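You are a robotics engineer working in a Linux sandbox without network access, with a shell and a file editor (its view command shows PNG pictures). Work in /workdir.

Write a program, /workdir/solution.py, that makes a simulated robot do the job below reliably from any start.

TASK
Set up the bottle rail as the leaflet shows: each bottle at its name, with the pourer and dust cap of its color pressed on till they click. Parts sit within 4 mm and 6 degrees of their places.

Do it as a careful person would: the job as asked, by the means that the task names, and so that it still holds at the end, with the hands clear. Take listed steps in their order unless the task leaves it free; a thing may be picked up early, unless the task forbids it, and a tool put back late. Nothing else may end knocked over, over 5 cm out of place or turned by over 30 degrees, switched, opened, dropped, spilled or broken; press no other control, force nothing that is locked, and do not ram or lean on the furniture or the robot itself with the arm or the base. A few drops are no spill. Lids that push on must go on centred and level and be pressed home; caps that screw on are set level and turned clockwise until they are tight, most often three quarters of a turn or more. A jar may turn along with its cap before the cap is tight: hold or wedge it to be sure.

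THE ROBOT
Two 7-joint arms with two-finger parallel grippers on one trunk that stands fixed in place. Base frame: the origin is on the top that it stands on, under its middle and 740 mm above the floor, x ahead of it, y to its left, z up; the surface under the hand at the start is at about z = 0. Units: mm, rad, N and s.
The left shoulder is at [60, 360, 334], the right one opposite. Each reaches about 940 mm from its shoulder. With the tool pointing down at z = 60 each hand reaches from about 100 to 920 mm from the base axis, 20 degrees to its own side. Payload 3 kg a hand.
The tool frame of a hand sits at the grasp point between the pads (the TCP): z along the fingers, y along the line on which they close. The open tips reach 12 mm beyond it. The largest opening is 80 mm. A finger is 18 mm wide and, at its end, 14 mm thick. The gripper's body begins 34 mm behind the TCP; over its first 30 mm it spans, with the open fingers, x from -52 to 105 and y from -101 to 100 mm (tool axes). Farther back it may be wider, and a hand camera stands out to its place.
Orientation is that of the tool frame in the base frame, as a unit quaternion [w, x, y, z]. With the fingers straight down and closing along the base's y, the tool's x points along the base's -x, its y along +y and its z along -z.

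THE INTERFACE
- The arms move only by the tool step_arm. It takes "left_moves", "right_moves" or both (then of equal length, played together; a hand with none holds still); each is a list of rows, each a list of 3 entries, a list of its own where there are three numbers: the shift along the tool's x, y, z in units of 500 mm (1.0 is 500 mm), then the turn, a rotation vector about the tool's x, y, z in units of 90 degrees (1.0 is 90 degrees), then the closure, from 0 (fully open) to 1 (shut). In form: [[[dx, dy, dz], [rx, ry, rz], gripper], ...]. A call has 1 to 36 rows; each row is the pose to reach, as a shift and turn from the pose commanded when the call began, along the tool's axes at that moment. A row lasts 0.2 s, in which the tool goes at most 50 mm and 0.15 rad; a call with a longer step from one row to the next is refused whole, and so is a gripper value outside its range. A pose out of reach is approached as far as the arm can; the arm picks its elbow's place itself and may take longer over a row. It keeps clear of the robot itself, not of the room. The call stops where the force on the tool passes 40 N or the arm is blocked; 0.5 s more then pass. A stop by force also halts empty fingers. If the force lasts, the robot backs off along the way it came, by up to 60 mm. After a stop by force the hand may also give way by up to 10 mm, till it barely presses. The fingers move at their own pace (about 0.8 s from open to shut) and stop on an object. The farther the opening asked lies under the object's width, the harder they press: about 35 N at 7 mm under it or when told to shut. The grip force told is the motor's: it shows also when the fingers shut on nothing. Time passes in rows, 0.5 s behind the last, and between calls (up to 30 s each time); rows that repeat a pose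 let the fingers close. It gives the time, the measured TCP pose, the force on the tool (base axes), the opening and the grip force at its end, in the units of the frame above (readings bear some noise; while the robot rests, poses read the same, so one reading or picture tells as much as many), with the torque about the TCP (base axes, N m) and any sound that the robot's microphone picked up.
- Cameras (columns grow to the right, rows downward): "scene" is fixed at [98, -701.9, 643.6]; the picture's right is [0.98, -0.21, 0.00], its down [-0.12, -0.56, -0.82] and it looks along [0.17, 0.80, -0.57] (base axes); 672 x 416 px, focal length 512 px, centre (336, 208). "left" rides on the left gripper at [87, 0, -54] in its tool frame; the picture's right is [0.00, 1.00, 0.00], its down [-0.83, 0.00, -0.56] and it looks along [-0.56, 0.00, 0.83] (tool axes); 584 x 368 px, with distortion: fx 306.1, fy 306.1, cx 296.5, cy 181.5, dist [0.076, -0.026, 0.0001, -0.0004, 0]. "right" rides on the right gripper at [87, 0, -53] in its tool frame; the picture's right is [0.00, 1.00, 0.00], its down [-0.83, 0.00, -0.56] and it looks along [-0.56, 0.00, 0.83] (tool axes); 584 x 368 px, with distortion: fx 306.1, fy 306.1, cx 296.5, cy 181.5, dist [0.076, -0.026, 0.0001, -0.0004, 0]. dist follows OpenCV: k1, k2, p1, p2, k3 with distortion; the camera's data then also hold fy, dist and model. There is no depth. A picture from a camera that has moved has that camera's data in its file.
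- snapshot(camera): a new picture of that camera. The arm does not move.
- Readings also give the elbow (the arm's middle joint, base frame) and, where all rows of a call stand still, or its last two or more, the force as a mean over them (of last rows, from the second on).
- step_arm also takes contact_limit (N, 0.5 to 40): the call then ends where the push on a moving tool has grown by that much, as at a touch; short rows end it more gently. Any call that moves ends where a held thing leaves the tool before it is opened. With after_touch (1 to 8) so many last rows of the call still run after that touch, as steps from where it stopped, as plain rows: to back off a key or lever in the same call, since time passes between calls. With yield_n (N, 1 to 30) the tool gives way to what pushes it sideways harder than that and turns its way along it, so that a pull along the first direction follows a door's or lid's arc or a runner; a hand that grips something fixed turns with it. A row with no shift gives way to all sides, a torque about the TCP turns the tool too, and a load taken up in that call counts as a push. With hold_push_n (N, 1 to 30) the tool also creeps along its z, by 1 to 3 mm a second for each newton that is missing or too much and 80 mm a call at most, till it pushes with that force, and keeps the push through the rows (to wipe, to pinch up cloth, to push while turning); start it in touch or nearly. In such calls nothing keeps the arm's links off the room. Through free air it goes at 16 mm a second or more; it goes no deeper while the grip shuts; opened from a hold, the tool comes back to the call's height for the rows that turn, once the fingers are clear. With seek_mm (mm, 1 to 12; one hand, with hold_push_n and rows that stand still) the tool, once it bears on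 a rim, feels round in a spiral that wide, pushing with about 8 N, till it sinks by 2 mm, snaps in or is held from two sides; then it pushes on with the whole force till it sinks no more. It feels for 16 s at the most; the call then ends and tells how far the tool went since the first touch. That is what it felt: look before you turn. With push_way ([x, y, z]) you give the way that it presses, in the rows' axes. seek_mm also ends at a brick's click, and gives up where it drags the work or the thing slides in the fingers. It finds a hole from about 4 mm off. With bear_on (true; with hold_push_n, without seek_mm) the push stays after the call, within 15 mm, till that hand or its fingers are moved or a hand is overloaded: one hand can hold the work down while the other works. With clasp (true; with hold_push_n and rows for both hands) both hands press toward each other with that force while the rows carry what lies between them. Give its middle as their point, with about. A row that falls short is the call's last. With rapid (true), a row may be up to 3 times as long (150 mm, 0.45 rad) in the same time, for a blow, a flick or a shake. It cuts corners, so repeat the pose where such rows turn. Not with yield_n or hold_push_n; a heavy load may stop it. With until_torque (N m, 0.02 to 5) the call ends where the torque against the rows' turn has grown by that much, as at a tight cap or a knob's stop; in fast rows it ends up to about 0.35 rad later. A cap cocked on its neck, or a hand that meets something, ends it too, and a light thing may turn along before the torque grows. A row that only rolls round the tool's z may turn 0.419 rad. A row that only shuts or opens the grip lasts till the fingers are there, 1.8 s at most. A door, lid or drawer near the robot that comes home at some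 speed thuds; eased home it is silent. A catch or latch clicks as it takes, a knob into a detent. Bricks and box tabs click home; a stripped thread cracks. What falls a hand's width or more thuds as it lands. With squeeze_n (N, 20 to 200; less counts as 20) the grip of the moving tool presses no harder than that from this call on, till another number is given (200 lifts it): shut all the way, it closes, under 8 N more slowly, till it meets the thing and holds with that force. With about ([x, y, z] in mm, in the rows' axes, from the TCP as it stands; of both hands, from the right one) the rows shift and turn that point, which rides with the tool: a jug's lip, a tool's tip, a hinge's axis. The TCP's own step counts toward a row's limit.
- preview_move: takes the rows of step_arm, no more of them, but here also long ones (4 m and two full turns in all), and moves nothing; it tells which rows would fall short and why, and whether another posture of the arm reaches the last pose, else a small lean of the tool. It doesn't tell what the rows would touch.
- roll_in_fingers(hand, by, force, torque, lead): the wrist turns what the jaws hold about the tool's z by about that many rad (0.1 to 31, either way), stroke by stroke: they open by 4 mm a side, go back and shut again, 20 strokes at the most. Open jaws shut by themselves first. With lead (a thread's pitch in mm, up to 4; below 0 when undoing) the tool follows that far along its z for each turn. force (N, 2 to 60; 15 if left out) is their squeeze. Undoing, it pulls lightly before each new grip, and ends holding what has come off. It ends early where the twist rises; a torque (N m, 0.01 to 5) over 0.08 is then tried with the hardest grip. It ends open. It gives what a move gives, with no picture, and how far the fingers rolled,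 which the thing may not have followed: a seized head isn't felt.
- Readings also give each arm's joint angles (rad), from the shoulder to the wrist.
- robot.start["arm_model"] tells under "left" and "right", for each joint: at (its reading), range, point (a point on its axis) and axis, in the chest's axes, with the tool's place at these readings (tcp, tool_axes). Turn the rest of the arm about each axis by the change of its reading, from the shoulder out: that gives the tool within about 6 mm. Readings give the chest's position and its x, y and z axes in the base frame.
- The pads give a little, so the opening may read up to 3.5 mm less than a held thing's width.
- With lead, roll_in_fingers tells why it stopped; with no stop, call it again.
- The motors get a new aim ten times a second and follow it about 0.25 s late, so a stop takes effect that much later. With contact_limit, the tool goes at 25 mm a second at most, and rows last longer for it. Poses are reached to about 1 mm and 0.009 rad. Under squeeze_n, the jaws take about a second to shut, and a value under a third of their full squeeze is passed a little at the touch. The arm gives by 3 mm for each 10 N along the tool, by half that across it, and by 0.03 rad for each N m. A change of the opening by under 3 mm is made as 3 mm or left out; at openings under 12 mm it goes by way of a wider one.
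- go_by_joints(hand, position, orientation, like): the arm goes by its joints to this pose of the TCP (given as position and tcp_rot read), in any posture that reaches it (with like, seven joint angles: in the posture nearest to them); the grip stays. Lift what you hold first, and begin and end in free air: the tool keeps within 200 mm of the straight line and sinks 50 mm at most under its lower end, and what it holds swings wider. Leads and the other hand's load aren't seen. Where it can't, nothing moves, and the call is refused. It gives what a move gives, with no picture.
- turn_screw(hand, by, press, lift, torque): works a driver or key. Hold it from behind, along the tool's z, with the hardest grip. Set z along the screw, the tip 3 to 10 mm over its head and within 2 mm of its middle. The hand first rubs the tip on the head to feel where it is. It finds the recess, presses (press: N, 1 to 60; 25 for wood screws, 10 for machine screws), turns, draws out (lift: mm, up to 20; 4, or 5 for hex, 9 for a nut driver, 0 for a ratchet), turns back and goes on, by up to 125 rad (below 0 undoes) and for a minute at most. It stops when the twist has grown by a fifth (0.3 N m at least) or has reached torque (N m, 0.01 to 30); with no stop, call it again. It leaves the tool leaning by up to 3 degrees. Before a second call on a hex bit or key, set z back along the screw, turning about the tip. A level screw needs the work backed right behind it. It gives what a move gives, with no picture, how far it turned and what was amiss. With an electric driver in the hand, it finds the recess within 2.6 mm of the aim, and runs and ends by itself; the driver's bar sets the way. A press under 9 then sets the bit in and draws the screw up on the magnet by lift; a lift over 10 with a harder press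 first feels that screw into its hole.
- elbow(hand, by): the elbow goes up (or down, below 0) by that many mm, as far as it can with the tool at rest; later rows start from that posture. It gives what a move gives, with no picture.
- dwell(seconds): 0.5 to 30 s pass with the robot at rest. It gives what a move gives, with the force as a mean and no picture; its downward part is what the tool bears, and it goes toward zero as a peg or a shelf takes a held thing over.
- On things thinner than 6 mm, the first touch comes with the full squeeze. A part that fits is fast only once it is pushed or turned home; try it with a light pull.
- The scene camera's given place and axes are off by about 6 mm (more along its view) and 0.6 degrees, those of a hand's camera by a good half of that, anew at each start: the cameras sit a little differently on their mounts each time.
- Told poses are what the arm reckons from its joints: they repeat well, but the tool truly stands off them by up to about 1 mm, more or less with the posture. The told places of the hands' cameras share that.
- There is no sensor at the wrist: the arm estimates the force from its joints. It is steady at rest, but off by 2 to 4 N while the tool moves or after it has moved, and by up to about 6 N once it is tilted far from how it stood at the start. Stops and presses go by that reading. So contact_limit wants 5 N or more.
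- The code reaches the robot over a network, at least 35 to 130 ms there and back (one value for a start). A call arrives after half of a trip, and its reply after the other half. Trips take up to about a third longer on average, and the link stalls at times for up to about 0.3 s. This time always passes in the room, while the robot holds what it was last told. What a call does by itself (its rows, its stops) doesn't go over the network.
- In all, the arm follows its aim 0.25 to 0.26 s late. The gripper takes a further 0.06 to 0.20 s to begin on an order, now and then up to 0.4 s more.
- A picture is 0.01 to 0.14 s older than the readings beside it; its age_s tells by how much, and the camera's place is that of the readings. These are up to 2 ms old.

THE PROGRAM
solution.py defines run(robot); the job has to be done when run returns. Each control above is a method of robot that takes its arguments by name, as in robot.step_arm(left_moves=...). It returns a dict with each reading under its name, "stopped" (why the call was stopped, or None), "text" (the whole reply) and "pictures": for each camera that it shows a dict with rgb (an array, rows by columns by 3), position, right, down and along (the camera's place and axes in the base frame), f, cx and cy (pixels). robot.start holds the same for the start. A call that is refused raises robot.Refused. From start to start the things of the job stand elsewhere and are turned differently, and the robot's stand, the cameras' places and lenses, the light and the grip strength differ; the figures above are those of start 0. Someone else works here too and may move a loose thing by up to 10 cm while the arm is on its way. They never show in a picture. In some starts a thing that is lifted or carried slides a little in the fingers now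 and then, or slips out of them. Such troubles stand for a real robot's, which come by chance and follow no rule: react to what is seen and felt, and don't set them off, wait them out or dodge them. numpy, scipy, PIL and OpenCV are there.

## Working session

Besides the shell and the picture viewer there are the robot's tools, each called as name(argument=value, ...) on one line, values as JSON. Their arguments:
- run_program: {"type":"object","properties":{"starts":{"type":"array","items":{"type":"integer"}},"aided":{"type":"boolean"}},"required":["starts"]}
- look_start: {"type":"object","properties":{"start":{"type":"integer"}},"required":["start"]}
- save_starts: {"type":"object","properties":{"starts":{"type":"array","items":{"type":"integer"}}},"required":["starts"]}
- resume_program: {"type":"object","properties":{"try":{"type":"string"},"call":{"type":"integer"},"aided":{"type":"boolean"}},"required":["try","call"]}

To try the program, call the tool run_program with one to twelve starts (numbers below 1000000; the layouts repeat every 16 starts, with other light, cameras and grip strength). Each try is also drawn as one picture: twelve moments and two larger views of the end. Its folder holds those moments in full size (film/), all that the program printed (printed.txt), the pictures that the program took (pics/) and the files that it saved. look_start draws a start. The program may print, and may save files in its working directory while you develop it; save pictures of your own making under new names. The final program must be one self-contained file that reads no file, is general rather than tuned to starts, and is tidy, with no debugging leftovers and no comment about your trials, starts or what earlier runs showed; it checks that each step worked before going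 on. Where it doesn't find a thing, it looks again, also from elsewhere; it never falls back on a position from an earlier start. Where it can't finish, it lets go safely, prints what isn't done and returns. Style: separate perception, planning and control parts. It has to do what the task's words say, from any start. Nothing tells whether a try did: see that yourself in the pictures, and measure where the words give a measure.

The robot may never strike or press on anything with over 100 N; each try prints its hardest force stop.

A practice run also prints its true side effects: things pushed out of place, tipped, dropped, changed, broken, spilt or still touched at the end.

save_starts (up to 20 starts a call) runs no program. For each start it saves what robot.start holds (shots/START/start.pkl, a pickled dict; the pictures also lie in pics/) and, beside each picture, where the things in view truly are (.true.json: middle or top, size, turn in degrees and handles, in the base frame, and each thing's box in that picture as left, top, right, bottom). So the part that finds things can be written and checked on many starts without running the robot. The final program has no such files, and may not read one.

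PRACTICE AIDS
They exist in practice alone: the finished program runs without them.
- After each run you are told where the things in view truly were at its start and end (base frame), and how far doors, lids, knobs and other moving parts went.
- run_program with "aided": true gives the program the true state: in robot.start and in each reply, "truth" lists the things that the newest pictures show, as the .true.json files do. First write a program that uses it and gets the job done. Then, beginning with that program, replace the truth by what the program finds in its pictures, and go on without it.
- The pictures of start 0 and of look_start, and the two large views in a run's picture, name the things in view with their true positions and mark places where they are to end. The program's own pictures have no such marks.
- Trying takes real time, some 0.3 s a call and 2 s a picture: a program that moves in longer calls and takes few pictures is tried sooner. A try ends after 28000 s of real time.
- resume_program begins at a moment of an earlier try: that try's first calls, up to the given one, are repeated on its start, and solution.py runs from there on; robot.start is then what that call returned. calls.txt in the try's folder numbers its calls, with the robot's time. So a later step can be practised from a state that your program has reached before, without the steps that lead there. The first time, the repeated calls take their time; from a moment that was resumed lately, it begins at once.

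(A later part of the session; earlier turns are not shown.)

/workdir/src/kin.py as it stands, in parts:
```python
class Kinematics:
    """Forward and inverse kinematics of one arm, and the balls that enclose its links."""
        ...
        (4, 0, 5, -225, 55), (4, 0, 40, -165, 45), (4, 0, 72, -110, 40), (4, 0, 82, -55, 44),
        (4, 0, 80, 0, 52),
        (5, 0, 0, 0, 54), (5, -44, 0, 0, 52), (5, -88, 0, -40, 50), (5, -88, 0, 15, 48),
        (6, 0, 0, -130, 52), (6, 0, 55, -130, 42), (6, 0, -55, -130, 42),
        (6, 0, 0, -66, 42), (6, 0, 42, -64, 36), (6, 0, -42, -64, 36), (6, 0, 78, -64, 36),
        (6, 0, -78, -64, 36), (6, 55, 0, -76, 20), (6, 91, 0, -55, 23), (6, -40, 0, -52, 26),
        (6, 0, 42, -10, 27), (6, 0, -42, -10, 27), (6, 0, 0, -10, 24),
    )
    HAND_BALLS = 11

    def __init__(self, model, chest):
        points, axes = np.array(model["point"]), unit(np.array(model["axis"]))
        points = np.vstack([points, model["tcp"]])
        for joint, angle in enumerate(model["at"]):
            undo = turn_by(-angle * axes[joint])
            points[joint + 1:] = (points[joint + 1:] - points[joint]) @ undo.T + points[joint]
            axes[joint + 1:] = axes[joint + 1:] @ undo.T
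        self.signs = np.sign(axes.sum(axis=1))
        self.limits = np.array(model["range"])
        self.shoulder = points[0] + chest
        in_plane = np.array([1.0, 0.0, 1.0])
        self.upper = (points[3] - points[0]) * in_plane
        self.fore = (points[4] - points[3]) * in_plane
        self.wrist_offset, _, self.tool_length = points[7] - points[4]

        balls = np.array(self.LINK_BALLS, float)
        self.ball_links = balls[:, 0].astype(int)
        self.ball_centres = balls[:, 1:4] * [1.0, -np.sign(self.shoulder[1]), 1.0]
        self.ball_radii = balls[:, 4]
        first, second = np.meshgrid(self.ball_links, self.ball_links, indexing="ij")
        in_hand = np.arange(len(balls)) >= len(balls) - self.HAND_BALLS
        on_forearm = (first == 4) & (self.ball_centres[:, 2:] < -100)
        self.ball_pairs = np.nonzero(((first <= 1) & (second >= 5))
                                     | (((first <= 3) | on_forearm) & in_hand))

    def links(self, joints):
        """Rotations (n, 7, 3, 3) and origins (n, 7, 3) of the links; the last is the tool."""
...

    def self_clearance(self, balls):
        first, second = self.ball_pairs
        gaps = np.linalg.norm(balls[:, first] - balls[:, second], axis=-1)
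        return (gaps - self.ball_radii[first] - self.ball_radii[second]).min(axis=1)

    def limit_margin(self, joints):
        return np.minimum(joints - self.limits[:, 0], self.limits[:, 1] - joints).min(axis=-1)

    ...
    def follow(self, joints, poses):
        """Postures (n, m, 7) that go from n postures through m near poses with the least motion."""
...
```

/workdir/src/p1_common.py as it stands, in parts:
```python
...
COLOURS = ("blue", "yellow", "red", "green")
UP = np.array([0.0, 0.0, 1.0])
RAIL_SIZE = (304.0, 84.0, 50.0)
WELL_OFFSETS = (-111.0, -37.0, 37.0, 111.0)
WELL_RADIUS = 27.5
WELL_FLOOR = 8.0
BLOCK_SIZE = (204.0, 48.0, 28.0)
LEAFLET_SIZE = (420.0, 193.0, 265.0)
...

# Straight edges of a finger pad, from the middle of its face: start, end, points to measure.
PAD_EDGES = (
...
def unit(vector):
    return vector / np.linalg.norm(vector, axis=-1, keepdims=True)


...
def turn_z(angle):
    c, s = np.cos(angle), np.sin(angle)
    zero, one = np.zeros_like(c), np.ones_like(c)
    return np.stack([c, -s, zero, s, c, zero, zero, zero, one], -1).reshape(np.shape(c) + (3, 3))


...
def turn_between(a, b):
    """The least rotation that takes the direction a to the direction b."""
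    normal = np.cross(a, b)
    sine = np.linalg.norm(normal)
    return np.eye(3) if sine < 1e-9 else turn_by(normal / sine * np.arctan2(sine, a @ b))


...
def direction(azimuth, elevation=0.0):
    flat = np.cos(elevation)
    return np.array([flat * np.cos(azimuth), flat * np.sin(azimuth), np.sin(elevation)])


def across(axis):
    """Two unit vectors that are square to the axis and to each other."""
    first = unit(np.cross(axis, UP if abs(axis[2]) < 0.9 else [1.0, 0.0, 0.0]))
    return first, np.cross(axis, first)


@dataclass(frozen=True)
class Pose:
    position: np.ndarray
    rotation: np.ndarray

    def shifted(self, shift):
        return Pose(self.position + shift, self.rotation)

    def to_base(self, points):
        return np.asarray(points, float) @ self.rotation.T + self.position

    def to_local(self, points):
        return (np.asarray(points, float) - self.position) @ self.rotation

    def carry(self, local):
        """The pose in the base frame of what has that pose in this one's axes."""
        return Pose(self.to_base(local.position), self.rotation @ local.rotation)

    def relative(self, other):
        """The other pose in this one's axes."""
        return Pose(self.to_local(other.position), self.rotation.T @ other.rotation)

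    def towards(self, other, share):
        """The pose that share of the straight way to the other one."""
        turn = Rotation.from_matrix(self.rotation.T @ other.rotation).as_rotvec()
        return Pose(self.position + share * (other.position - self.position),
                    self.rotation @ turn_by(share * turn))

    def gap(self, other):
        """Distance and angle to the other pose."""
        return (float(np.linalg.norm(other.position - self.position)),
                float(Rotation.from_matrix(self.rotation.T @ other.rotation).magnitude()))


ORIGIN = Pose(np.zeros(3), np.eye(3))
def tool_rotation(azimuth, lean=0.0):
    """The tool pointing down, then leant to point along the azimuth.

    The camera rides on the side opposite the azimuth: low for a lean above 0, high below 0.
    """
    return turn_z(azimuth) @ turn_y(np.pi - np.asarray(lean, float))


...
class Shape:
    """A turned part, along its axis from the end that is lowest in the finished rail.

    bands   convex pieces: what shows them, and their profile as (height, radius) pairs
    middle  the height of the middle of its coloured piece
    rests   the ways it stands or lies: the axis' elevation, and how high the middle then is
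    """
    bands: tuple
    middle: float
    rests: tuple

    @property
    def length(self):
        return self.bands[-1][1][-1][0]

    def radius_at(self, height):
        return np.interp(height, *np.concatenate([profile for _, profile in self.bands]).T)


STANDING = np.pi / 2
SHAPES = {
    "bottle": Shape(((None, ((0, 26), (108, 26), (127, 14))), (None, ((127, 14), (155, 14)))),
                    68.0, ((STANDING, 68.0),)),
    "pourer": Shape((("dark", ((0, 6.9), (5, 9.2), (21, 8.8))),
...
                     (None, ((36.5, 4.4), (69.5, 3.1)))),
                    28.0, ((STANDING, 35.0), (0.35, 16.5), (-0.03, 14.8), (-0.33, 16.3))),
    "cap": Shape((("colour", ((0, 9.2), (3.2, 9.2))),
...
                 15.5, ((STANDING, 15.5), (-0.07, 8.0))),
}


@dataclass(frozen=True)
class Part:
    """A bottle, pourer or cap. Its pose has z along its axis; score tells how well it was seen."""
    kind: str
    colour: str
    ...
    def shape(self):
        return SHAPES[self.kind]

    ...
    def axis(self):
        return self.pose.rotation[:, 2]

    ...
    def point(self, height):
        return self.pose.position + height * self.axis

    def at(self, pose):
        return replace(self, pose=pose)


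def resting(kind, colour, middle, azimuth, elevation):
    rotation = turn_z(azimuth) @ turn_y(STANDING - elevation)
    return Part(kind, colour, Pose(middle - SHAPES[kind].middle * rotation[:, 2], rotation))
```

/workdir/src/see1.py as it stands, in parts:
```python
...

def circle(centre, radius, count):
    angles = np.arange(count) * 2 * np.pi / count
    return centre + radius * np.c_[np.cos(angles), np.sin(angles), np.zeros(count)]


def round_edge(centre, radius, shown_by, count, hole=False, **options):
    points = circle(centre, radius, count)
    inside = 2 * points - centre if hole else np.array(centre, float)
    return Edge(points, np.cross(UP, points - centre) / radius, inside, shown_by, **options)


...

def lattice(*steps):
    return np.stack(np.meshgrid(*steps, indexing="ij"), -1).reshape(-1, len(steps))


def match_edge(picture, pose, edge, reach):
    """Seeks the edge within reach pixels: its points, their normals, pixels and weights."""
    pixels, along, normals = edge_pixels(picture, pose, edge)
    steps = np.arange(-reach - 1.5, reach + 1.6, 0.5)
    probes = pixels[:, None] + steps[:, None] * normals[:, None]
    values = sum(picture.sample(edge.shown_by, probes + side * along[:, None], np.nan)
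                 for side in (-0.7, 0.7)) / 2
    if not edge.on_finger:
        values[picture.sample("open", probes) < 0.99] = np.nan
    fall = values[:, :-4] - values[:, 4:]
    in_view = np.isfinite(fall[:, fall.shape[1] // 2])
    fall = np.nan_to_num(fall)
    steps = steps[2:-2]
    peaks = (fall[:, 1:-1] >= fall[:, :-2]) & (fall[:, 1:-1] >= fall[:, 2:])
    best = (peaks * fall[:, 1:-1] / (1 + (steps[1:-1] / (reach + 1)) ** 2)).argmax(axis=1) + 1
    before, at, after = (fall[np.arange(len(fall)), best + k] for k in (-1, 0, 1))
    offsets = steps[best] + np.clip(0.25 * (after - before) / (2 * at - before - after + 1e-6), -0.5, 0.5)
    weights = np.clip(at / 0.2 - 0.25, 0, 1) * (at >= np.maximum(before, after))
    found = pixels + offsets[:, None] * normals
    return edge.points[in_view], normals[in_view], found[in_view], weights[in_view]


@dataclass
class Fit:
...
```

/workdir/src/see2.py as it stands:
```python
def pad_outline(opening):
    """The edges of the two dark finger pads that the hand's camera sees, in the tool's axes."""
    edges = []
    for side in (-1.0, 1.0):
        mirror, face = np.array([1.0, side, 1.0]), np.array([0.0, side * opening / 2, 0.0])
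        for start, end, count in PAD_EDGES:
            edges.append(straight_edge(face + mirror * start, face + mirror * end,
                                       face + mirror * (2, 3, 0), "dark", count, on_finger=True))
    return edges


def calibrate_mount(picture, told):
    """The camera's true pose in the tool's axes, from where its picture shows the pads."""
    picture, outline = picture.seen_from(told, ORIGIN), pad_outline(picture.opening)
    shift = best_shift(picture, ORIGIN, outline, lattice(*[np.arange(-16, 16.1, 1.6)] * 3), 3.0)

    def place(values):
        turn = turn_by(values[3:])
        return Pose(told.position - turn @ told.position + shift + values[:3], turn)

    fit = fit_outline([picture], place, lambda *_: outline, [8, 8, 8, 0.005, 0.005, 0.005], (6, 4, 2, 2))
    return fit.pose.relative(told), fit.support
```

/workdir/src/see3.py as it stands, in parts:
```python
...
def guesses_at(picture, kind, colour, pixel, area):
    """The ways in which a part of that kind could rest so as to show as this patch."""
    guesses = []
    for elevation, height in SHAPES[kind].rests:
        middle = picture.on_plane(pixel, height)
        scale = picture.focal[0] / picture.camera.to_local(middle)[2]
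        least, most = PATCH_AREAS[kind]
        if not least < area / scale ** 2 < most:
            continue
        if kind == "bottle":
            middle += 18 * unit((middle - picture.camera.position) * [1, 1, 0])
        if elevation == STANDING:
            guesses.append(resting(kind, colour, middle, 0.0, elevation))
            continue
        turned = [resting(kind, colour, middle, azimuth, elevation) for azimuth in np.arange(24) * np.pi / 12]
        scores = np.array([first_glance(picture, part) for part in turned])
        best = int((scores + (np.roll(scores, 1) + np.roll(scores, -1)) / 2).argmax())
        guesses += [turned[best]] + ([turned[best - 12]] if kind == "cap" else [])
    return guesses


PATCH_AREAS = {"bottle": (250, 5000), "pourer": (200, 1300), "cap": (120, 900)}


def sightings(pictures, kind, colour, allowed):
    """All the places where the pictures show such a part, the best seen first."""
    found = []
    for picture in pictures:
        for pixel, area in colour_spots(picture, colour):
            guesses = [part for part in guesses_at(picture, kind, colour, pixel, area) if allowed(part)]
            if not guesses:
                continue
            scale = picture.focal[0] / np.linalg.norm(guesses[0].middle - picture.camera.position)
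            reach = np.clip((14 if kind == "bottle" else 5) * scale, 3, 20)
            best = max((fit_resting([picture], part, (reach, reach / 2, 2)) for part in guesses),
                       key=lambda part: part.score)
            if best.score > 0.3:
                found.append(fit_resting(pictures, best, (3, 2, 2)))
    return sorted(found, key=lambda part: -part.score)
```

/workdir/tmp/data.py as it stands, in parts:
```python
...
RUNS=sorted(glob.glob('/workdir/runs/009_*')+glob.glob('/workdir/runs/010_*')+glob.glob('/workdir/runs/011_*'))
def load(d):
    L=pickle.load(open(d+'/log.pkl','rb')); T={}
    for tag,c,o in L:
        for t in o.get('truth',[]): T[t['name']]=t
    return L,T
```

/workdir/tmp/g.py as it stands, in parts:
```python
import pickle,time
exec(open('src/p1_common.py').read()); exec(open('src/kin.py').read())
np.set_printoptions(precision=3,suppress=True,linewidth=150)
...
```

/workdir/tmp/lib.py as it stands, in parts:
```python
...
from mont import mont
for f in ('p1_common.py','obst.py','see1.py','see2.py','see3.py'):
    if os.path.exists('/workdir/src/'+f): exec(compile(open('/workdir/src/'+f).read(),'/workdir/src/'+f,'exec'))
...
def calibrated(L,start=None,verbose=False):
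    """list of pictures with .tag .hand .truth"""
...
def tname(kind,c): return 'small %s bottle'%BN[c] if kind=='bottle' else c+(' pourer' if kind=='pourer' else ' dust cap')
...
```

View /workdir/tmp/m.png

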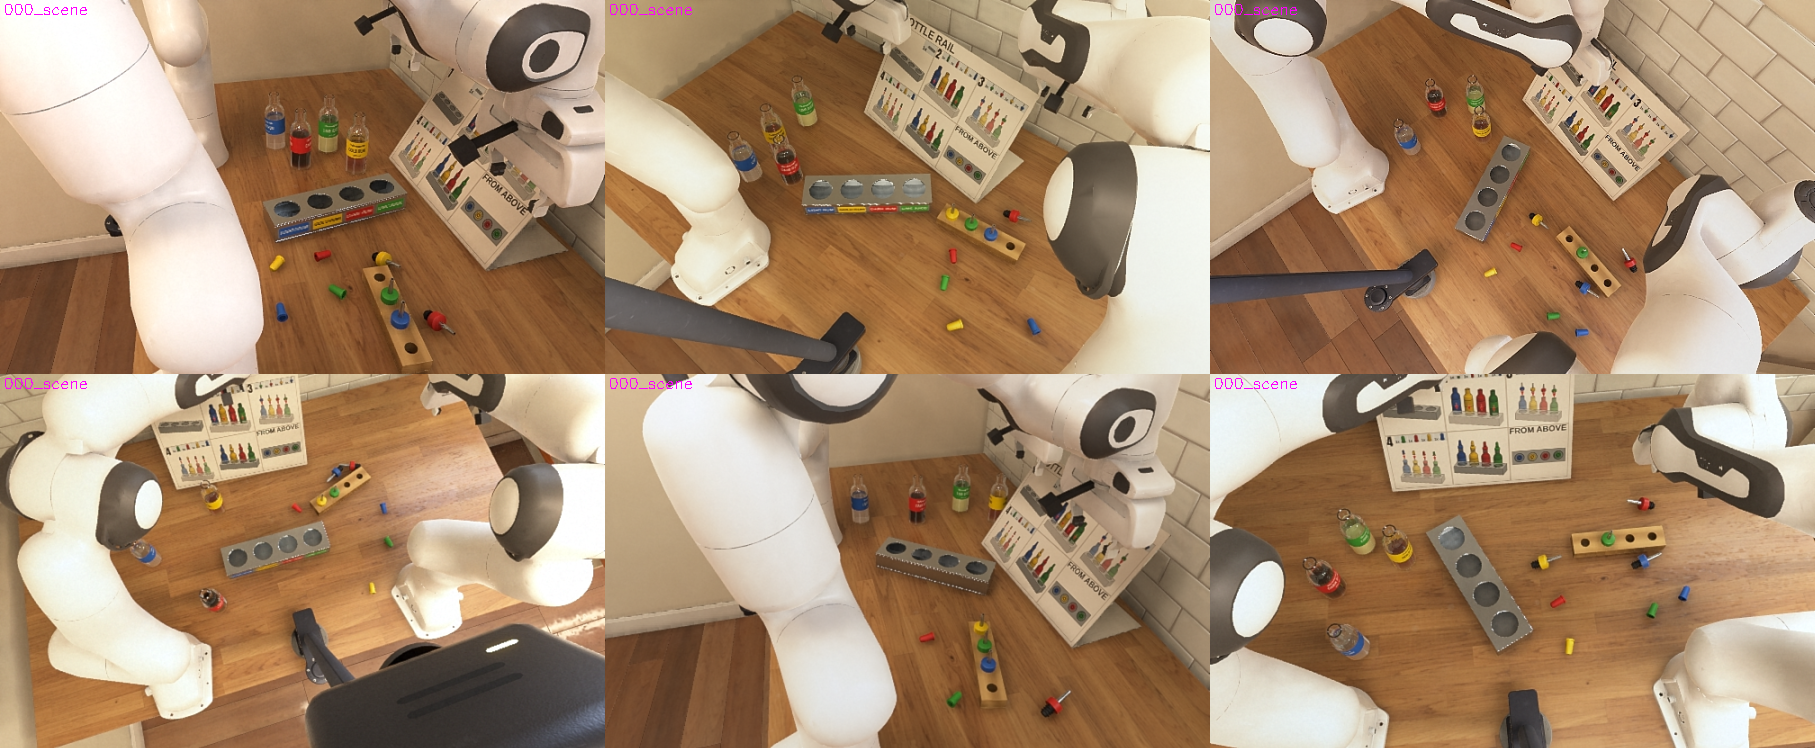

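```bash
cd /workdir && python3 - <<'E'
s=open('src/p1_common.py').read()
s=s.replace('''    rests   the ways it stands or lies: the axis' elevation, and how high the middle then is
    """
    bands: tuple
    middle: float
    rests: tuple
''','''    rests   the ways it stands or lies: the axis' elevation, and how high the middle then is
    patch   the least and the most area that its colour covers in a view
    seat    the height in the part below it at which it sits, and how deep it goes on or in
    """
    bands: tuple
    middle: float
    rests: tuple
    patch: tuple
    seat: tuple
''')
a=s.index('SHAPES = {'); b=s.index('\n\n@dataclass(frozen=True)\nclass Part')
s=s[:a]+'''SHAPES = {
    "bottle": Shape(
        bands=((None, ((0, 26), (108, 26), (127, 14))), (None, ((127, 14), (155, 14)))),
        middle=68.0, rests=((STANDING, 68.0),), patch=(150, 5000), seat=(8.0, 42.0)),
    "pourer": Shape(
        bands=(("dark", ((0, 6.9), (5, 9.2), (21, 8.8))),
               ("colour", ((21, 14.8), (33.5, 14.8), (36.5, 6))),
               (None, ((36.5, 4.4), (69.5, 3.1)))),
        middle=28.0, rests=((STANDING, 35.0), (0.37, 16.5), (-0.03, 14.8), (-0.33, 16.3)),
        patch=(200, 1300), seat=(134.0, 21.0)),
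    "cap": Shape(
        bands=(("colour", ((0, 9.2), (3.2, 9.2))),
               ("colour", ((3.2, 8.1), (27, 6.9), (30, 5.8), (31.5, 3.6)))),
        middle=15.5, rests=((STANDING, 15.5), (-0.07, 8.0)), patch=(120, 900), seat=(42.0, 27.5)),
}
BELOW = {"pourer": "bottle", "cap": "pourer"}
'''+s[b:]
s=s.replace("WELL_FLOOR = 8.0\n","")
s=s.replace('''    def at(self, pose):
        return replace(self, pose=pose)
''','''    def at(self, pose):
        return replace(self, pose=pose)

    def surface(self):
        heights = np.linspace(0, self.shape.length, 16)
        rings = [circle(height * UP, radius, int(6 + radius / 2))
                 for height, radius in zip(heights, self.shape.radius_at(heights))]
        return self.pose.to_base(np.concatenate(rings))
''')
s+='''

@dataclass
class Scene:
    """Where the things are, as far as they have been seen."""
    rail: Pose = None
    plates: list = None
    block: Pose = None
    leaflet: Pose = None
    parts: dict = field(default_factory=dict)

    def seat(self, part):
        """Where the part's lower end belongs."""
        height = part.shape.seat[0]
        if part.kind == "bottle":
            return self.rail.to_base([WELL_OFFSETS[self.plates.index(part.colour)], 0.0, height])
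        return self.parts[f"{part.colour} {BELOW[part.kind]}"].point(height)

    def surface(self, without=()):
        """Points all over the things, but for the parts of these names."""
        points = [part.surface() for name, part in self.parts.items() if name not in without]
        if self.rail:
            points.append(self.rail.to_base(box_surface(RAIL_SIZE, 10)))
        if self.block:
            points.append(self.block.to_base(box_surface(BLOCK_SIZE, 7)))
        if self.leaflet:
            sheets = lattice(np.linspace(-0.5, 0.5, 31), np.linspace(-0.5, 0.5, 45), [0.0])
            sheets[:, 2] = 1 - 2 * np.abs(sheets[:, 1])
            points.append(self.leaflet.to_base(sheets * LEAFLET_SIZE))
        return points
'''
geo='''def lattice(*steps):
    return np.stack(np.meshgrid(*steps, indexing="ij"), -1).reshape(-1, len(steps))


def circle(centre, radius, count):
    angles = np.arange(count) * 2 * np.pi / count
    return centre + radius * np.c_[np.cos(angles), np.sin(angles), np.zeros(count)]


def box_corners(box):
    return lattice(*np.transpose(box))


def box_surface(size, spacing):
    """Points on the top and the sides of a box that stands on the origin."""
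    points = lattice(*(np.linspace(-1, 1, int(length / spacing) + 2) for length in size))
    outer = (np.abs(points[:, :2]).max(axis=1) == 1) | (points[:, 2] == 1)
    return (points[outer] + UP) * size / 2


def finger_boxes(opening):
    """Boxes that enclose the two fingers, in the tool's axes."""
    boxes = np.array(FINGER_BOXES, float) + [0, opening / 2, 0]
    return np.concatenate([boxes, np.sort(boxes * [1, -1, 1], axis=1)])


'''
a=s.index('def across('); b=s.index('@dataclass(frozen=True)\nclass Pose')
s=s[:a]+geo+s[b:]
s=s.replace('''# Straight edges of a finger''','''# Opposite corners of the boxes that enclose the hand's body, and a finger from its face on.
HAND_BOXES = (
    ((-21, -103, -100), (21, 103, -34)), ((-32, -45, -108), (32, 45, -72)),
    ((-53, -18, -76), (-21, 18, -36)), ((21, -6, -98), (80, 6, -58)), ((72, -17, -75), (111, 17, -34)),
)
FINGER_BOXES = (
    ((-9, 0, -6), (9, 14.5, 10)), ((-6, 0, 10), (6, 14, 12)),
    ((-10, 7, -18), (10, 21, -6)), ((-11, 12, -34), (11, 27, -18)),
)
# Straight edges of a finger''')
open('src/p1_common.py','w').write(s)
s=open('src/see1.py').read()
a=s.index('def circle('); b=s.index('def round_edge'); s=s[:a]+s[b:]
a=s.index('def lattice('); b=s.index('def match_edge'); s=s[:a]+s[b:]
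open('src/see1.py','w').write(s)
s=open('src/see3.py').read()
s=s.replace("PATCH_AREAS[kind]","SHAPES[kind].patch"); a=s.index('PATCH_AREAS = '); b=s.index('def sightings'); s=s[:a]+s[b:]
open('src/see3.py','w').write(s)
E
cat > src/obst.py <<'E'
class Obstacles:
    """What an arm has to keep off: points on the things, a floor and the two walls."""

    BACK_WALL, LEFT_WALL = 750.0, 790.0

    def __init__(self, points, floor=0.0):
        self.points, self.floor = np.concatenate(points), floor
        self.tree = cKDTree(self.points)

    def room_clearance(self, points):
        return np.minimum(points[..., 2] - self.floor, np.minimum(self.BACK_WALL - points[..., 0],
                                                                  self.LEFT_WALL - points[..., 1]))

    def ball_clearance(self, centres, radii):
        """The least gap of each set of balls (..., b, 3)."""
        distances = self.tree.query(centres, distance_upper_bound=150)[0]
        return (np.minimum(distances, self.room_clearance(centres)) - radii).min(axis=-1)

    def box_clearance(self, poses, boxes):
        """The least gap of boxes in the tool's axes, over the poses."""
        boxes, least = np.array(boxes, float), 40.0
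        low, high = boxes[:, 0].min(axis=0) - least, boxes[:, 1].max(axis=0) + least
        near = self.points[np.linalg.norm(self.points[:, :2] - poses[0].position[:2], axis=1) < 300]
        local = np.concatenate([pose.to_local(near) for pose in poses])
        local = local[((local > low) & (local < high)).all(axis=1), None]
        beyond = np.maximum(boxes[:, 0] - local, local - boxes[:, 1])
        gaps = np.linalg.norm(np.maximum(beyond, 0), axis=-1) + np.minimum(beyond.max(axis=-1), 0)
        return float(gaps.min(initial=least))

    def body_clearance(self, poses):
        corners = np.concatenate([box_corners(box) for box in HAND_BOXES])
        room = min(self.room_clearance(pose.to_base(corners)).min() for pose in (poses[0], poses[-1]))
        return min(self.box_clearance(poses, HAND_BOXES), float(room))


def stand_surface(shoulders):
    """Points on the robot's mast and on the feet of its arms."""
    points = [circle(height * UP, 60 if height < 135 else 32, 18) for height in range(0, 800, 15)]
    for shoulder in shoulders:
        foot = shoulder * [1, 1, 0]
        points += [circle(foot + height * UP, 75 if height < 70 else 62, 30) for height in range(0, 250, 15)]
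        points.append(box_surface((140, 190, 70), 15) + foot - [80, 0, 0])
    return np.concatenate(points)
E
cat > src/plan.py <<'E'
@dataclass(frozen=True)
class Grip:
    """How a kind of part is held: at which heights, with which openings, and leaning how far."""
    heights: tuple
    openings: tuple
    shut: float
    leans: tuple


GRIPS = {
    "bottle": Grip(heights=(143,), openings=(60, 44), shut=0.0, leans=(0, 15, -15, 30, -30, 45, -45, 60, -60, 75)),
    "pourer": Grip(heights=(30, 34, 38), openings=(48, 40, 35), shut=0.0, leans=(0, 15, 30, 45, -15, -30, -45, -60)),
    "cap": Grip(heights=(20,), openings=(36, 28, 24), shut=11.5, leans=(0, 15, 30, -15, -30, -40, -50, -60)),
}
LOWEST_TCP = 15.5
TRAVEL_HEIGHT = 340.0
APPROACH = 95.0
HOVER = 22.0
AZIMUTHS = np.radians(np.arange(0, 360, 10))


def shortfall(value, least, ample):
    """A cost that is 0 from ample up, grows to 1 at least and is infinite below that."""
    return np.where(value < least, np.inf, np.clip((ample - value) / (ample - least), 0, 1) ** 2)


def straight_line(start, end, step):
    """Poses after start, up to end, at most that many mm or about as many degrees apart."""
    distance, angle = start.gap(end)
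    count = int(max(distance, angle * 200) / step) + 1
    return [start.towards(end, (index + 1) / count) for index in range(count)]


def raised(pose, height=TRAVEL_HEIGHT):
    return pose.shifted(max(height - pose.position[2], 0.0) * UP)


def backed_off(pose, distance):
    return pose.shifted(-distance * pose.rotation[:, 2])


@dataclass(frozen=True)
class Grasp:
    """A way to take a part. For one that lies, the azimuth counts from that of its axis."""
    azimuth: float
    lean: float
    height: float

    def pose(self, part):
        position, azimuth = part.point(self.height), self.azimuth
        if not part.standing:
            azimuth += np.arctan2(part.axis[1], part.axis[0])
        position[2] = max(position[2], LOWEST_TCP)
        return Pose(position, tool_rotation(azimuth, self.lean))


def seated_pose(held, seat, rotation):
    """The tool pose, turned about as given, that stands the held part upright on the seat."""
    rotation = turn_between(rotation @ held.axis, UP) @ rotation
    return Pose(seat - rotation @ held.pose.position, rotation)


@dataclass
class Visit:
    """A goal for the tool, the straight ways that lead off it, and how the arm gets there.

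    The tool comes in by the first way, backwards; that way's end is reached by the joint waypoints.
    """
    goal: Pose
    ways: list
    cost: float = 0.0
    grasp: Grasp = None
    opening: float = 80.0
    waypoints: list = None
    posture: np.ndarray = None

    def poses(self, way, step):
        corners = [self.goal] + way
        return [pose for a, b in zip(corners, corners[1:]) for pose in straight_line(a, b, step)]


class Planner:
    """Plans for one arm as it stands, among the things and beside the other arm."""

    def __init__(self, kinematics, joints, scene, robot_surface, held=None):
        self.kinematics, self.joints, self.scene, self.held = kinematics, joints, scene, held
        self.robot_surface = robot_surface
        self.obstacles = self.obstacles_without()

    def obstacles_without(self, *names):
        if self.scene.rail is None or self.scene.leaflet is None:
            return Obstacles([self.robot_surface], floor=LEAFLET_SIZE[2])
        return Obstacles(self.scene.surface(names) + [self.robot_surface])

    # ---- Postures and joint moves

    def posture_cost(self, joints):
        """The cost of postures (..., 7) for being near a limit, the arm itself or a thing."""
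        arm, flat = self.kinematics, joints.reshape(-1, 7)
        balls = arm.balls(flat)
        cost = (shortfall(arm.limit_margin(flat), 0.07, 0.45)
                + shortfall(arm.self_clearance(balls), 6, 45)
                + shortfall(self.obstacles.ball_clearance(balls[:, arm.ARM_BALLS], arm.ball_radii[arm.ARM_BALLS]), 10, 70))
        return cost.reshape(joints.shape[:-1])

    def leg_is_clear(self, start, end, held):
        arm, shares = self.kinematics, np.linspace(0, 1, 8 + int(np.abs(end - start).max() * 10))[:, None]
        joints = start + shares * (end - start)
        rotations, origins = arm.links(joints)
        balls, tools, tcps = arm.balls(joints), rotations[:, 6], origins[:, 6]
        gaps = self.obstacles.ball_clearance(balls[:, arm.MOVING_BALLS], arm.ball_radii[arm.MOVING_BALLS])
        if held:
            heights = np.linspace(0, held.shape.length, 5)
            centres = tcps[:, None] + np.einsum("nij,bj->nbi", tools, held.point(heights[:, None]))
            gaps = np.minimum(gaps, self.obstacles.ball_clearance(centres, held.shape.radius_at(heights)))
            if held.kind == "bottle" and (tools @ held.axis)[:, 2].min() < np.cos(0.3):
                return False
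        inner = arm.self_clearance(balls)
        astray = np.linalg.norm(tcps - tcps[0] - shares * (tcps[-1] - tcps[0]), axis=1)
        return (gaps.min() > min(30, gaps[0] - 2, gaps[-1] - 2) and inner.min() > min(8, inner[0] - 2)
                and astray.max() < 150 and tcps[:, 2].min() > tcps[[0, -1], 2].min() - 35)

    def joint_way(self, start, end, held, depth=2):
        """Postures that lead clear of everything from start to end, or None."""
        if self.leg_is_clear(start, end, held):
            return [end]
        if not depth:
            return None
        arm, middle = self.kinematics, (start + end) / 2
        halfway = arm.pose(middle)
        position = halfway.position * [1, 1, 0] + UP * max(arm.pose(start).position[2], arm.pose(end).position[2])
        rotation = halfway.rotation
        if held and held.kind == "bottle":
            rotation = turn_between(rotation @ held.axis, UP) @ rotation
        outward = unit((position - arm.shoulder) * [1, 1, 0])
        for shift in (0 * UP, 120 * UP, 80 * UP + 100 * outward, 120 * UP - 100 * outward):
            via = arm.follow(middle, straight_line(halfway, Pose(position + shift, rotation), 80))[0, -1]
            if np.isfinite(self.posture_cost(via)):
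                first = self.joint_way(start, via, held, depth - 1)
                second = first and self.joint_way(via, end, held, depth - 1)
                if second:
                    return first + second
        return None

    def cheapest(self, visits, start=None, held=None, limit=np.inf):
        """The visit that the arm does best, with its posture and waypoints filled in, or None."""
        start, held = (self.joints, self.held) if start is None else (start, held)
        ranked = []
        for visit in visits:
            postures = self.kinematics.postures(visit.goal) if visit.cost < limit else []
            if len(postures):
                extra = 0.12 * np.linalg.norm(postures - start, axis=1) + 0.15 * np.abs(postures[:, 2])
                costs = visit.cost + extra + self.posture_cost(postures)
                order = [index for index in np.argsort(costs)[:15:3] if costs[index] < limit]
                if order:
                    ranked.append((costs[order[0]], visit, postures[order], extra[order]))
        best = None
        for bound, visit, postures, extra in sorted(ranked, key=lambda entry: entry[0])[:12]:
            if bound >= limit:
                break
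            tracks = [np.concatenate([postures[:, None], self.kinematics.follow(postures, visit.poses(way, 55))], 1)
                      if way else postures[:, None] for way in visit.ways]
            costs = visit.cost + extra + self.posture_cost(np.concatenate(tracks, 1)).max(axis=1)
            for index in np.argsort(costs)[:3]:
                waypoints = costs[index] < limit and self.joint_way(start, tracks[0][index, -1], held)
                if waypoints:
                    limit = costs[index]
                    best = replace(visit, cost=limit, waypoints=waypoints, posture=tracks[-1][index, -1])
                    break
        return best

    # ---- Looking

    def view(self, eye, target, mount, azimuths=AZIMUTHS[::2]):
        """A visit that puts the camera at eye, looking at the target."""
        visits = []
        for azimuth in azimuths:
            rotation = turn_between(-UP, unit(target - eye)) @ tool_rotation(azimuth) @ turn_z(np.pi / 2)
            tool = Pose(eye, rotation).carry(mount.relative(ORIGIN))
            visits.append(Visit(tool, [[]], float(shortfall(self.obstacles.body_clearance([tool]), 25, 40))))
        return self.cheapest(visits)

    # ---- Taking and placing

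    def hand_cost(self, visit, others, openings):
        """Sets the visit's opening, and adds the cost of the hand's nearness to other things."""
        poses = [visit.goal] + [pose for way in visit.ways for pose in visit.poses(way, 22)]
        visit.cost += float(shortfall(others.body_clearance(poses), 5, 25))
        if np.isfinite(visit.cost):
            costs = [0.35 * rank + shortfall(others.box_clearance(poses[:5], finger_boxes(opening)), 1.5, 10)
                     for rank, opening in enumerate(openings)]
            visit.opening = openings[int(np.argmin(costs))]
            visit.cost += float(min(costs))
        return visit

    def taking(self, part, grasp, others, height=TRAVEL_HEIGHT):
        goal = grasp.pose(part)
        hover = backed_off(goal, APPROACH)
        visit = Visit(goal, [[hover, raised(hover)], [raised(goal, height)]], grasp=grasp)
        return self.hand_cost(visit, others, GRIPS[part.kind].openings)

    def placings(self, held, seat, others):
        """Visits that put the held part, given in the tool's axes, on the seat."""
        visits = []
        for azimuth in AZIMUTHS:
            goal = seated_pose(held, seat, turn_z(azimuth) @ turn_between(held.axis, UP))
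            visits.append(self.hand_cost(Visit(goal, [[raised(goal)]]), others, GRIPS[held.kind].openings))
        return visits

    def grasp_groups(self, part):
        """Grasps of the part, in groups that hold it alike, with what each hold costs; best first."""
        grip, own, groups = GRIPS[part.kind], Obstacles([part.surface()]), []
        sides = [AZIMUTHS] if part.standing else [[0.0], [np.pi]]
        for lean, azimuths in ((np.radians(lean), side) for lean in grip.leans for side in sides):
            for height in grip.heights:
                grasps = [Grasp(azimuth, lean, height) for azimuth in azimuths]
                pose = grasps[0].pose(part)
                if own.box_clearance([pose], HAND_BOXES) > 2.0:
                    held = part.at(pose.relative(part.pose))
                    slant = np.arctan2(-held.axis[0], -held.axis[2])
                    cost = 0.3 * abs(lean) + 0.5 * abs(slant) ** 2 + 1.5 * max(-slant - 0.3, 0)
                    groups.append((cost, held, grasps))
                    break
        return sorted(groups, key=lambda group: group[0])

    def plan_take(self, part, limit=np.inf):
        """The visit that takes the part so that it can then be put on its seat, or None."""
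        others, best = self.obstacles_without(part.name), None
        after = Planner(self.kinematics, self.joints, self.scene, self.robot_surface)
        after.obstacles = others
        for cost, held, grasps in self.grasp_groups(part):
            if cost + 0.5 >= limit:
                break
            take = self.cheapest([self.taking(part, grasp, others) for grasp in grasps], limit=limit - cost)
            place = take and after.cheapest(self.placings(held, self.scene.seat(part), others),
                                            take.posture, held, limit - cost - take.cost)
            if place:
                limit = cost + take.cost + place.cost
                best = replace(take, cost=limit)
                best.place = place
        return best

    def plan_place(self):
        return self.cheapest(self.placings(self.held, self.scene.seat(self.held), self.obstacles))
E
python3 - <<'E'
s=open('/workdir/src/kin.py').read()
s=s.replace("    HAND_BALLS = 11\n","    MOVING_BALLS, ARM_BALLS, HAND_BALLS = slice(5, None), slice(5, -11), slice(-11, None)\n")
s=s.replace("in_hand = np.arange(len(balls)) >= len(balls) - self.HAND_BALLS","in_hand = np.arange(len(balls)) >= len(balls) + self.HAND_BALLS.start")
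s=s.replace('''    def self_clearance''','''    def surface(self, joints):
        """Points on the moving links."""
        spokes = unit(np.delete(lattice(*[(-1.0, 0.0, 1.0)] * 3), 13, axis=0))
        balls = self.balls(joints)[0, :, None] + self.ball_radii[:, None, None] * spokes
        return balls.reshape(-1, 3)

    def self_clearance''')
open('/workdir/src/kin.py','w').write(s)
E
cd tmp; sed -i "s/for f in ('p1_common.py','obst.py','see1.py','see2.py','see3.py'):/for f in ('p1_common.py','see1.py','see2.py','see3.py','kin.py','obst.py','plan.py'):/" lib.py
cat > mkscenes.py <<'E'
from lib import *
S={}
for d in RUNS:
    L,T=load(d); P=[p for p in calibrated(L) if p.tag in('survey','')]; parts=[]
    for kind in SHAPES:
        for c in COLOURS:
            t=T[tname(kind,c)]; az=np.radians(t['yaw']); el=np.radians(90-t['tilt'])
            if kind=='pourer' and t['tilt']>45: a=sightings(P,kind,c,lambda q:np.linalg.norm(q.middle[:2]-t['centre'][:2])<30)[0].axis; az=np.arctan2(a[1],a[0])
            parts.append((kind,c,np.array(t['centre'])+direction(az,el)*(SHAPES[kind].middle-SHAPES[kind].length/2),az,el))
    S[int(d[-2:])%16]=dict(parts=parts,fix={n:(T[k]['centre'],np.radians(T[k]['yaw'])) for n,k in (('rail','bottle rail'),('block','drying block'),('leaflet','leaflet'))})
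S['model']=L[-1][2]['arm_model']
pickle.dump(S,open('scenes.pkl','wb'))
E
python3 mkscenes.py; cat > t_plan.py <<'E'
from lib import *
import time
S=pickle.load(open('scenes.pkl','rb')); K={h:Kinematics(S['model'][h],np.array([0,0,334.])) for h in ('left','right')}
stand=stand_surface([k.shoulder for k in K.values()])
def scene(n):
    sc=Scene(plates=list(COLOURS),**{k:Pose(np.array(c)*[1,1,0],turn_z(y)) for k,(c,y) in S[n]['fix'].items()})
    for a in S[n]['parts']: p=resting(*a); sc.parts[p.name]=p
    return sc
def park(h):
    s=1 if h=='left' else -1; Q=K[h].postures(Pose(np.array([330.,560*s,440]),tool_rotation(.5*s))); return Q[(np.abs(Q[:,2])+np.abs(Q[:,4])).argmin()]
def slant(part,v):
    a=v.goal.relative(part.pose).rotation[:,2]; return np.degrees(np.arctan2(-a[0],-a[2]))
def job(n):
    sc=scene(n); J={h:park(h) for h in K}; out='%2d'%n; t0=time.time()
    for kind in SHAPES:
        out+=' \n   '
        for c in COLOURS:
            p=sc.parts[c+' '+kind]; best=None
            for h in (('left','right') if kind=='bottle' else ('right','left')):
                o='left' if h=='right' else 'right'
                if best and best.cost<2.5: break
                v=Planner(K[h],J[h],sc,np.r_[stand,K[o].surface(park(o))]).plan_take(p,best.cost-.5 if best else np.inf)
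                if v: best,bh=v,h
            if best:
                out+='| %s%s l%3.0f s%3.0f o%d c%.1f w%d%d '%(c[0],bh[0].upper(),np.degrees(best.grasp.lean),slant(p,best),best.opening,best.cost,len(best.waypoints),len(best.place.waypoints)); J={h:park(h) for h in K}; J[bh]=best.place.posture
            else: out+='| %s NONE %s '%(c[0],p.middle.round())
            sc.parts[p.name]=p.at(Pose(sc.seat(p),np.eye(3)))
    return out+' %.0fs'%(time.time()-t0)
if __name__=='__main__':
    from multiprocessing import Pool
    for s in Pool(2).imap(job,[int(a) for a in sys.argv[1:]] or range(16)): print(s,flush=True)
E
export OMP_NUM_THREADS=1 OPENBLAS_NUM_THREADS=1; timeout 550 python3 t_plan.py 0 1 8 14
```

```text
 0 
   | bL l 45 s 45 o60 c1.7 w13 | yL l 15 s 15 o60 c0.5 w11 | rL l 30 s 30 o60 c0.9 w11 | gL l 15 s 15 o60 c0.6 w11  
   | bR l-30 s-30 o48 c1.8 w11 | y NONE [ 387. -118.   17.] | rR l-30 s 40 o35 c3.1 w11 | gR l 15 s 15 o48 c1.3 w11  
   | bR l-30 s 64 o36 c3.0 w31 | yR l  0 s-94 o36 c5.5 w13 | r NONE [278. -72.   8.] | gR l-30 s 64 o36 c2.6 w41  27s
 1 
   | bL l 45 s 45 o60 c1.5 w11 | yL l-15 s-15 o60 c0.6 w13 | rL l-15 s-15 o60 c1.3 w11 | gL l-15 s-15 o60 c1.3 w11  
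   | b NONE [ 432. -259.   17.] | yR l  0 s-70 o48 c3.4 w11 | rR l-30 s 40 o48 c1.5 w12 | gR l-30 s 40 o48 c3.3 w11  
   | b NONE [ 211. -247.    8.] | yL l-30 s 64 o36 c1.8 w22 | rL l-40 s 54 o36 c3.1 w11 | gL l 15 s 15 o36 c1.5 w22  32s
 8 
   | bL l 30 s 30 o60 c0.9 w11 | yL l-15 s-15 o60 c0.6 w11 | rL l 30 s 30 o60 c2.1 w11 | gL l 15 s 15 o60 c0.5 w11  
   | b NONE [ 477. -234.   14.] | yR l 15 s 15 o48 c1.6 w11 | r NONE [ 485. -290.   14.] | gR l-15 s-15 o48 c1.3 w11  
   | bL l  0 s 94 o36 c3.5 w22 | y NONE [  92. -217.    8.] | rR l-15 s-109 o36 c7.7 w31 | g NONE [ 210. -314.    8.]  24s
14 
   | bL l-60 s-60 o60 c4.0 w13 | yL l-15 s-15 o60 c0.9 w12 | rL l 45 s 45 o60 c1.5 w13 | gL l 30 s 30 o60 c1.3 w33  
   | bR l-15 s-15 o48 c1.3 w11 | yR l-15 s-15 o48 c1.3 w11 | rR l  0 s 70 o48 c1.4 w12 | gR l 15 s 15 o48 c1.1 w21  
   | b NONE [ 168. -202.    8.] | y NONE [210.  72.   8.] | rL l-30 s 64 o36 c2.0 w21 | gL l-15 s 79 o36 c2.1 w33  39s
```

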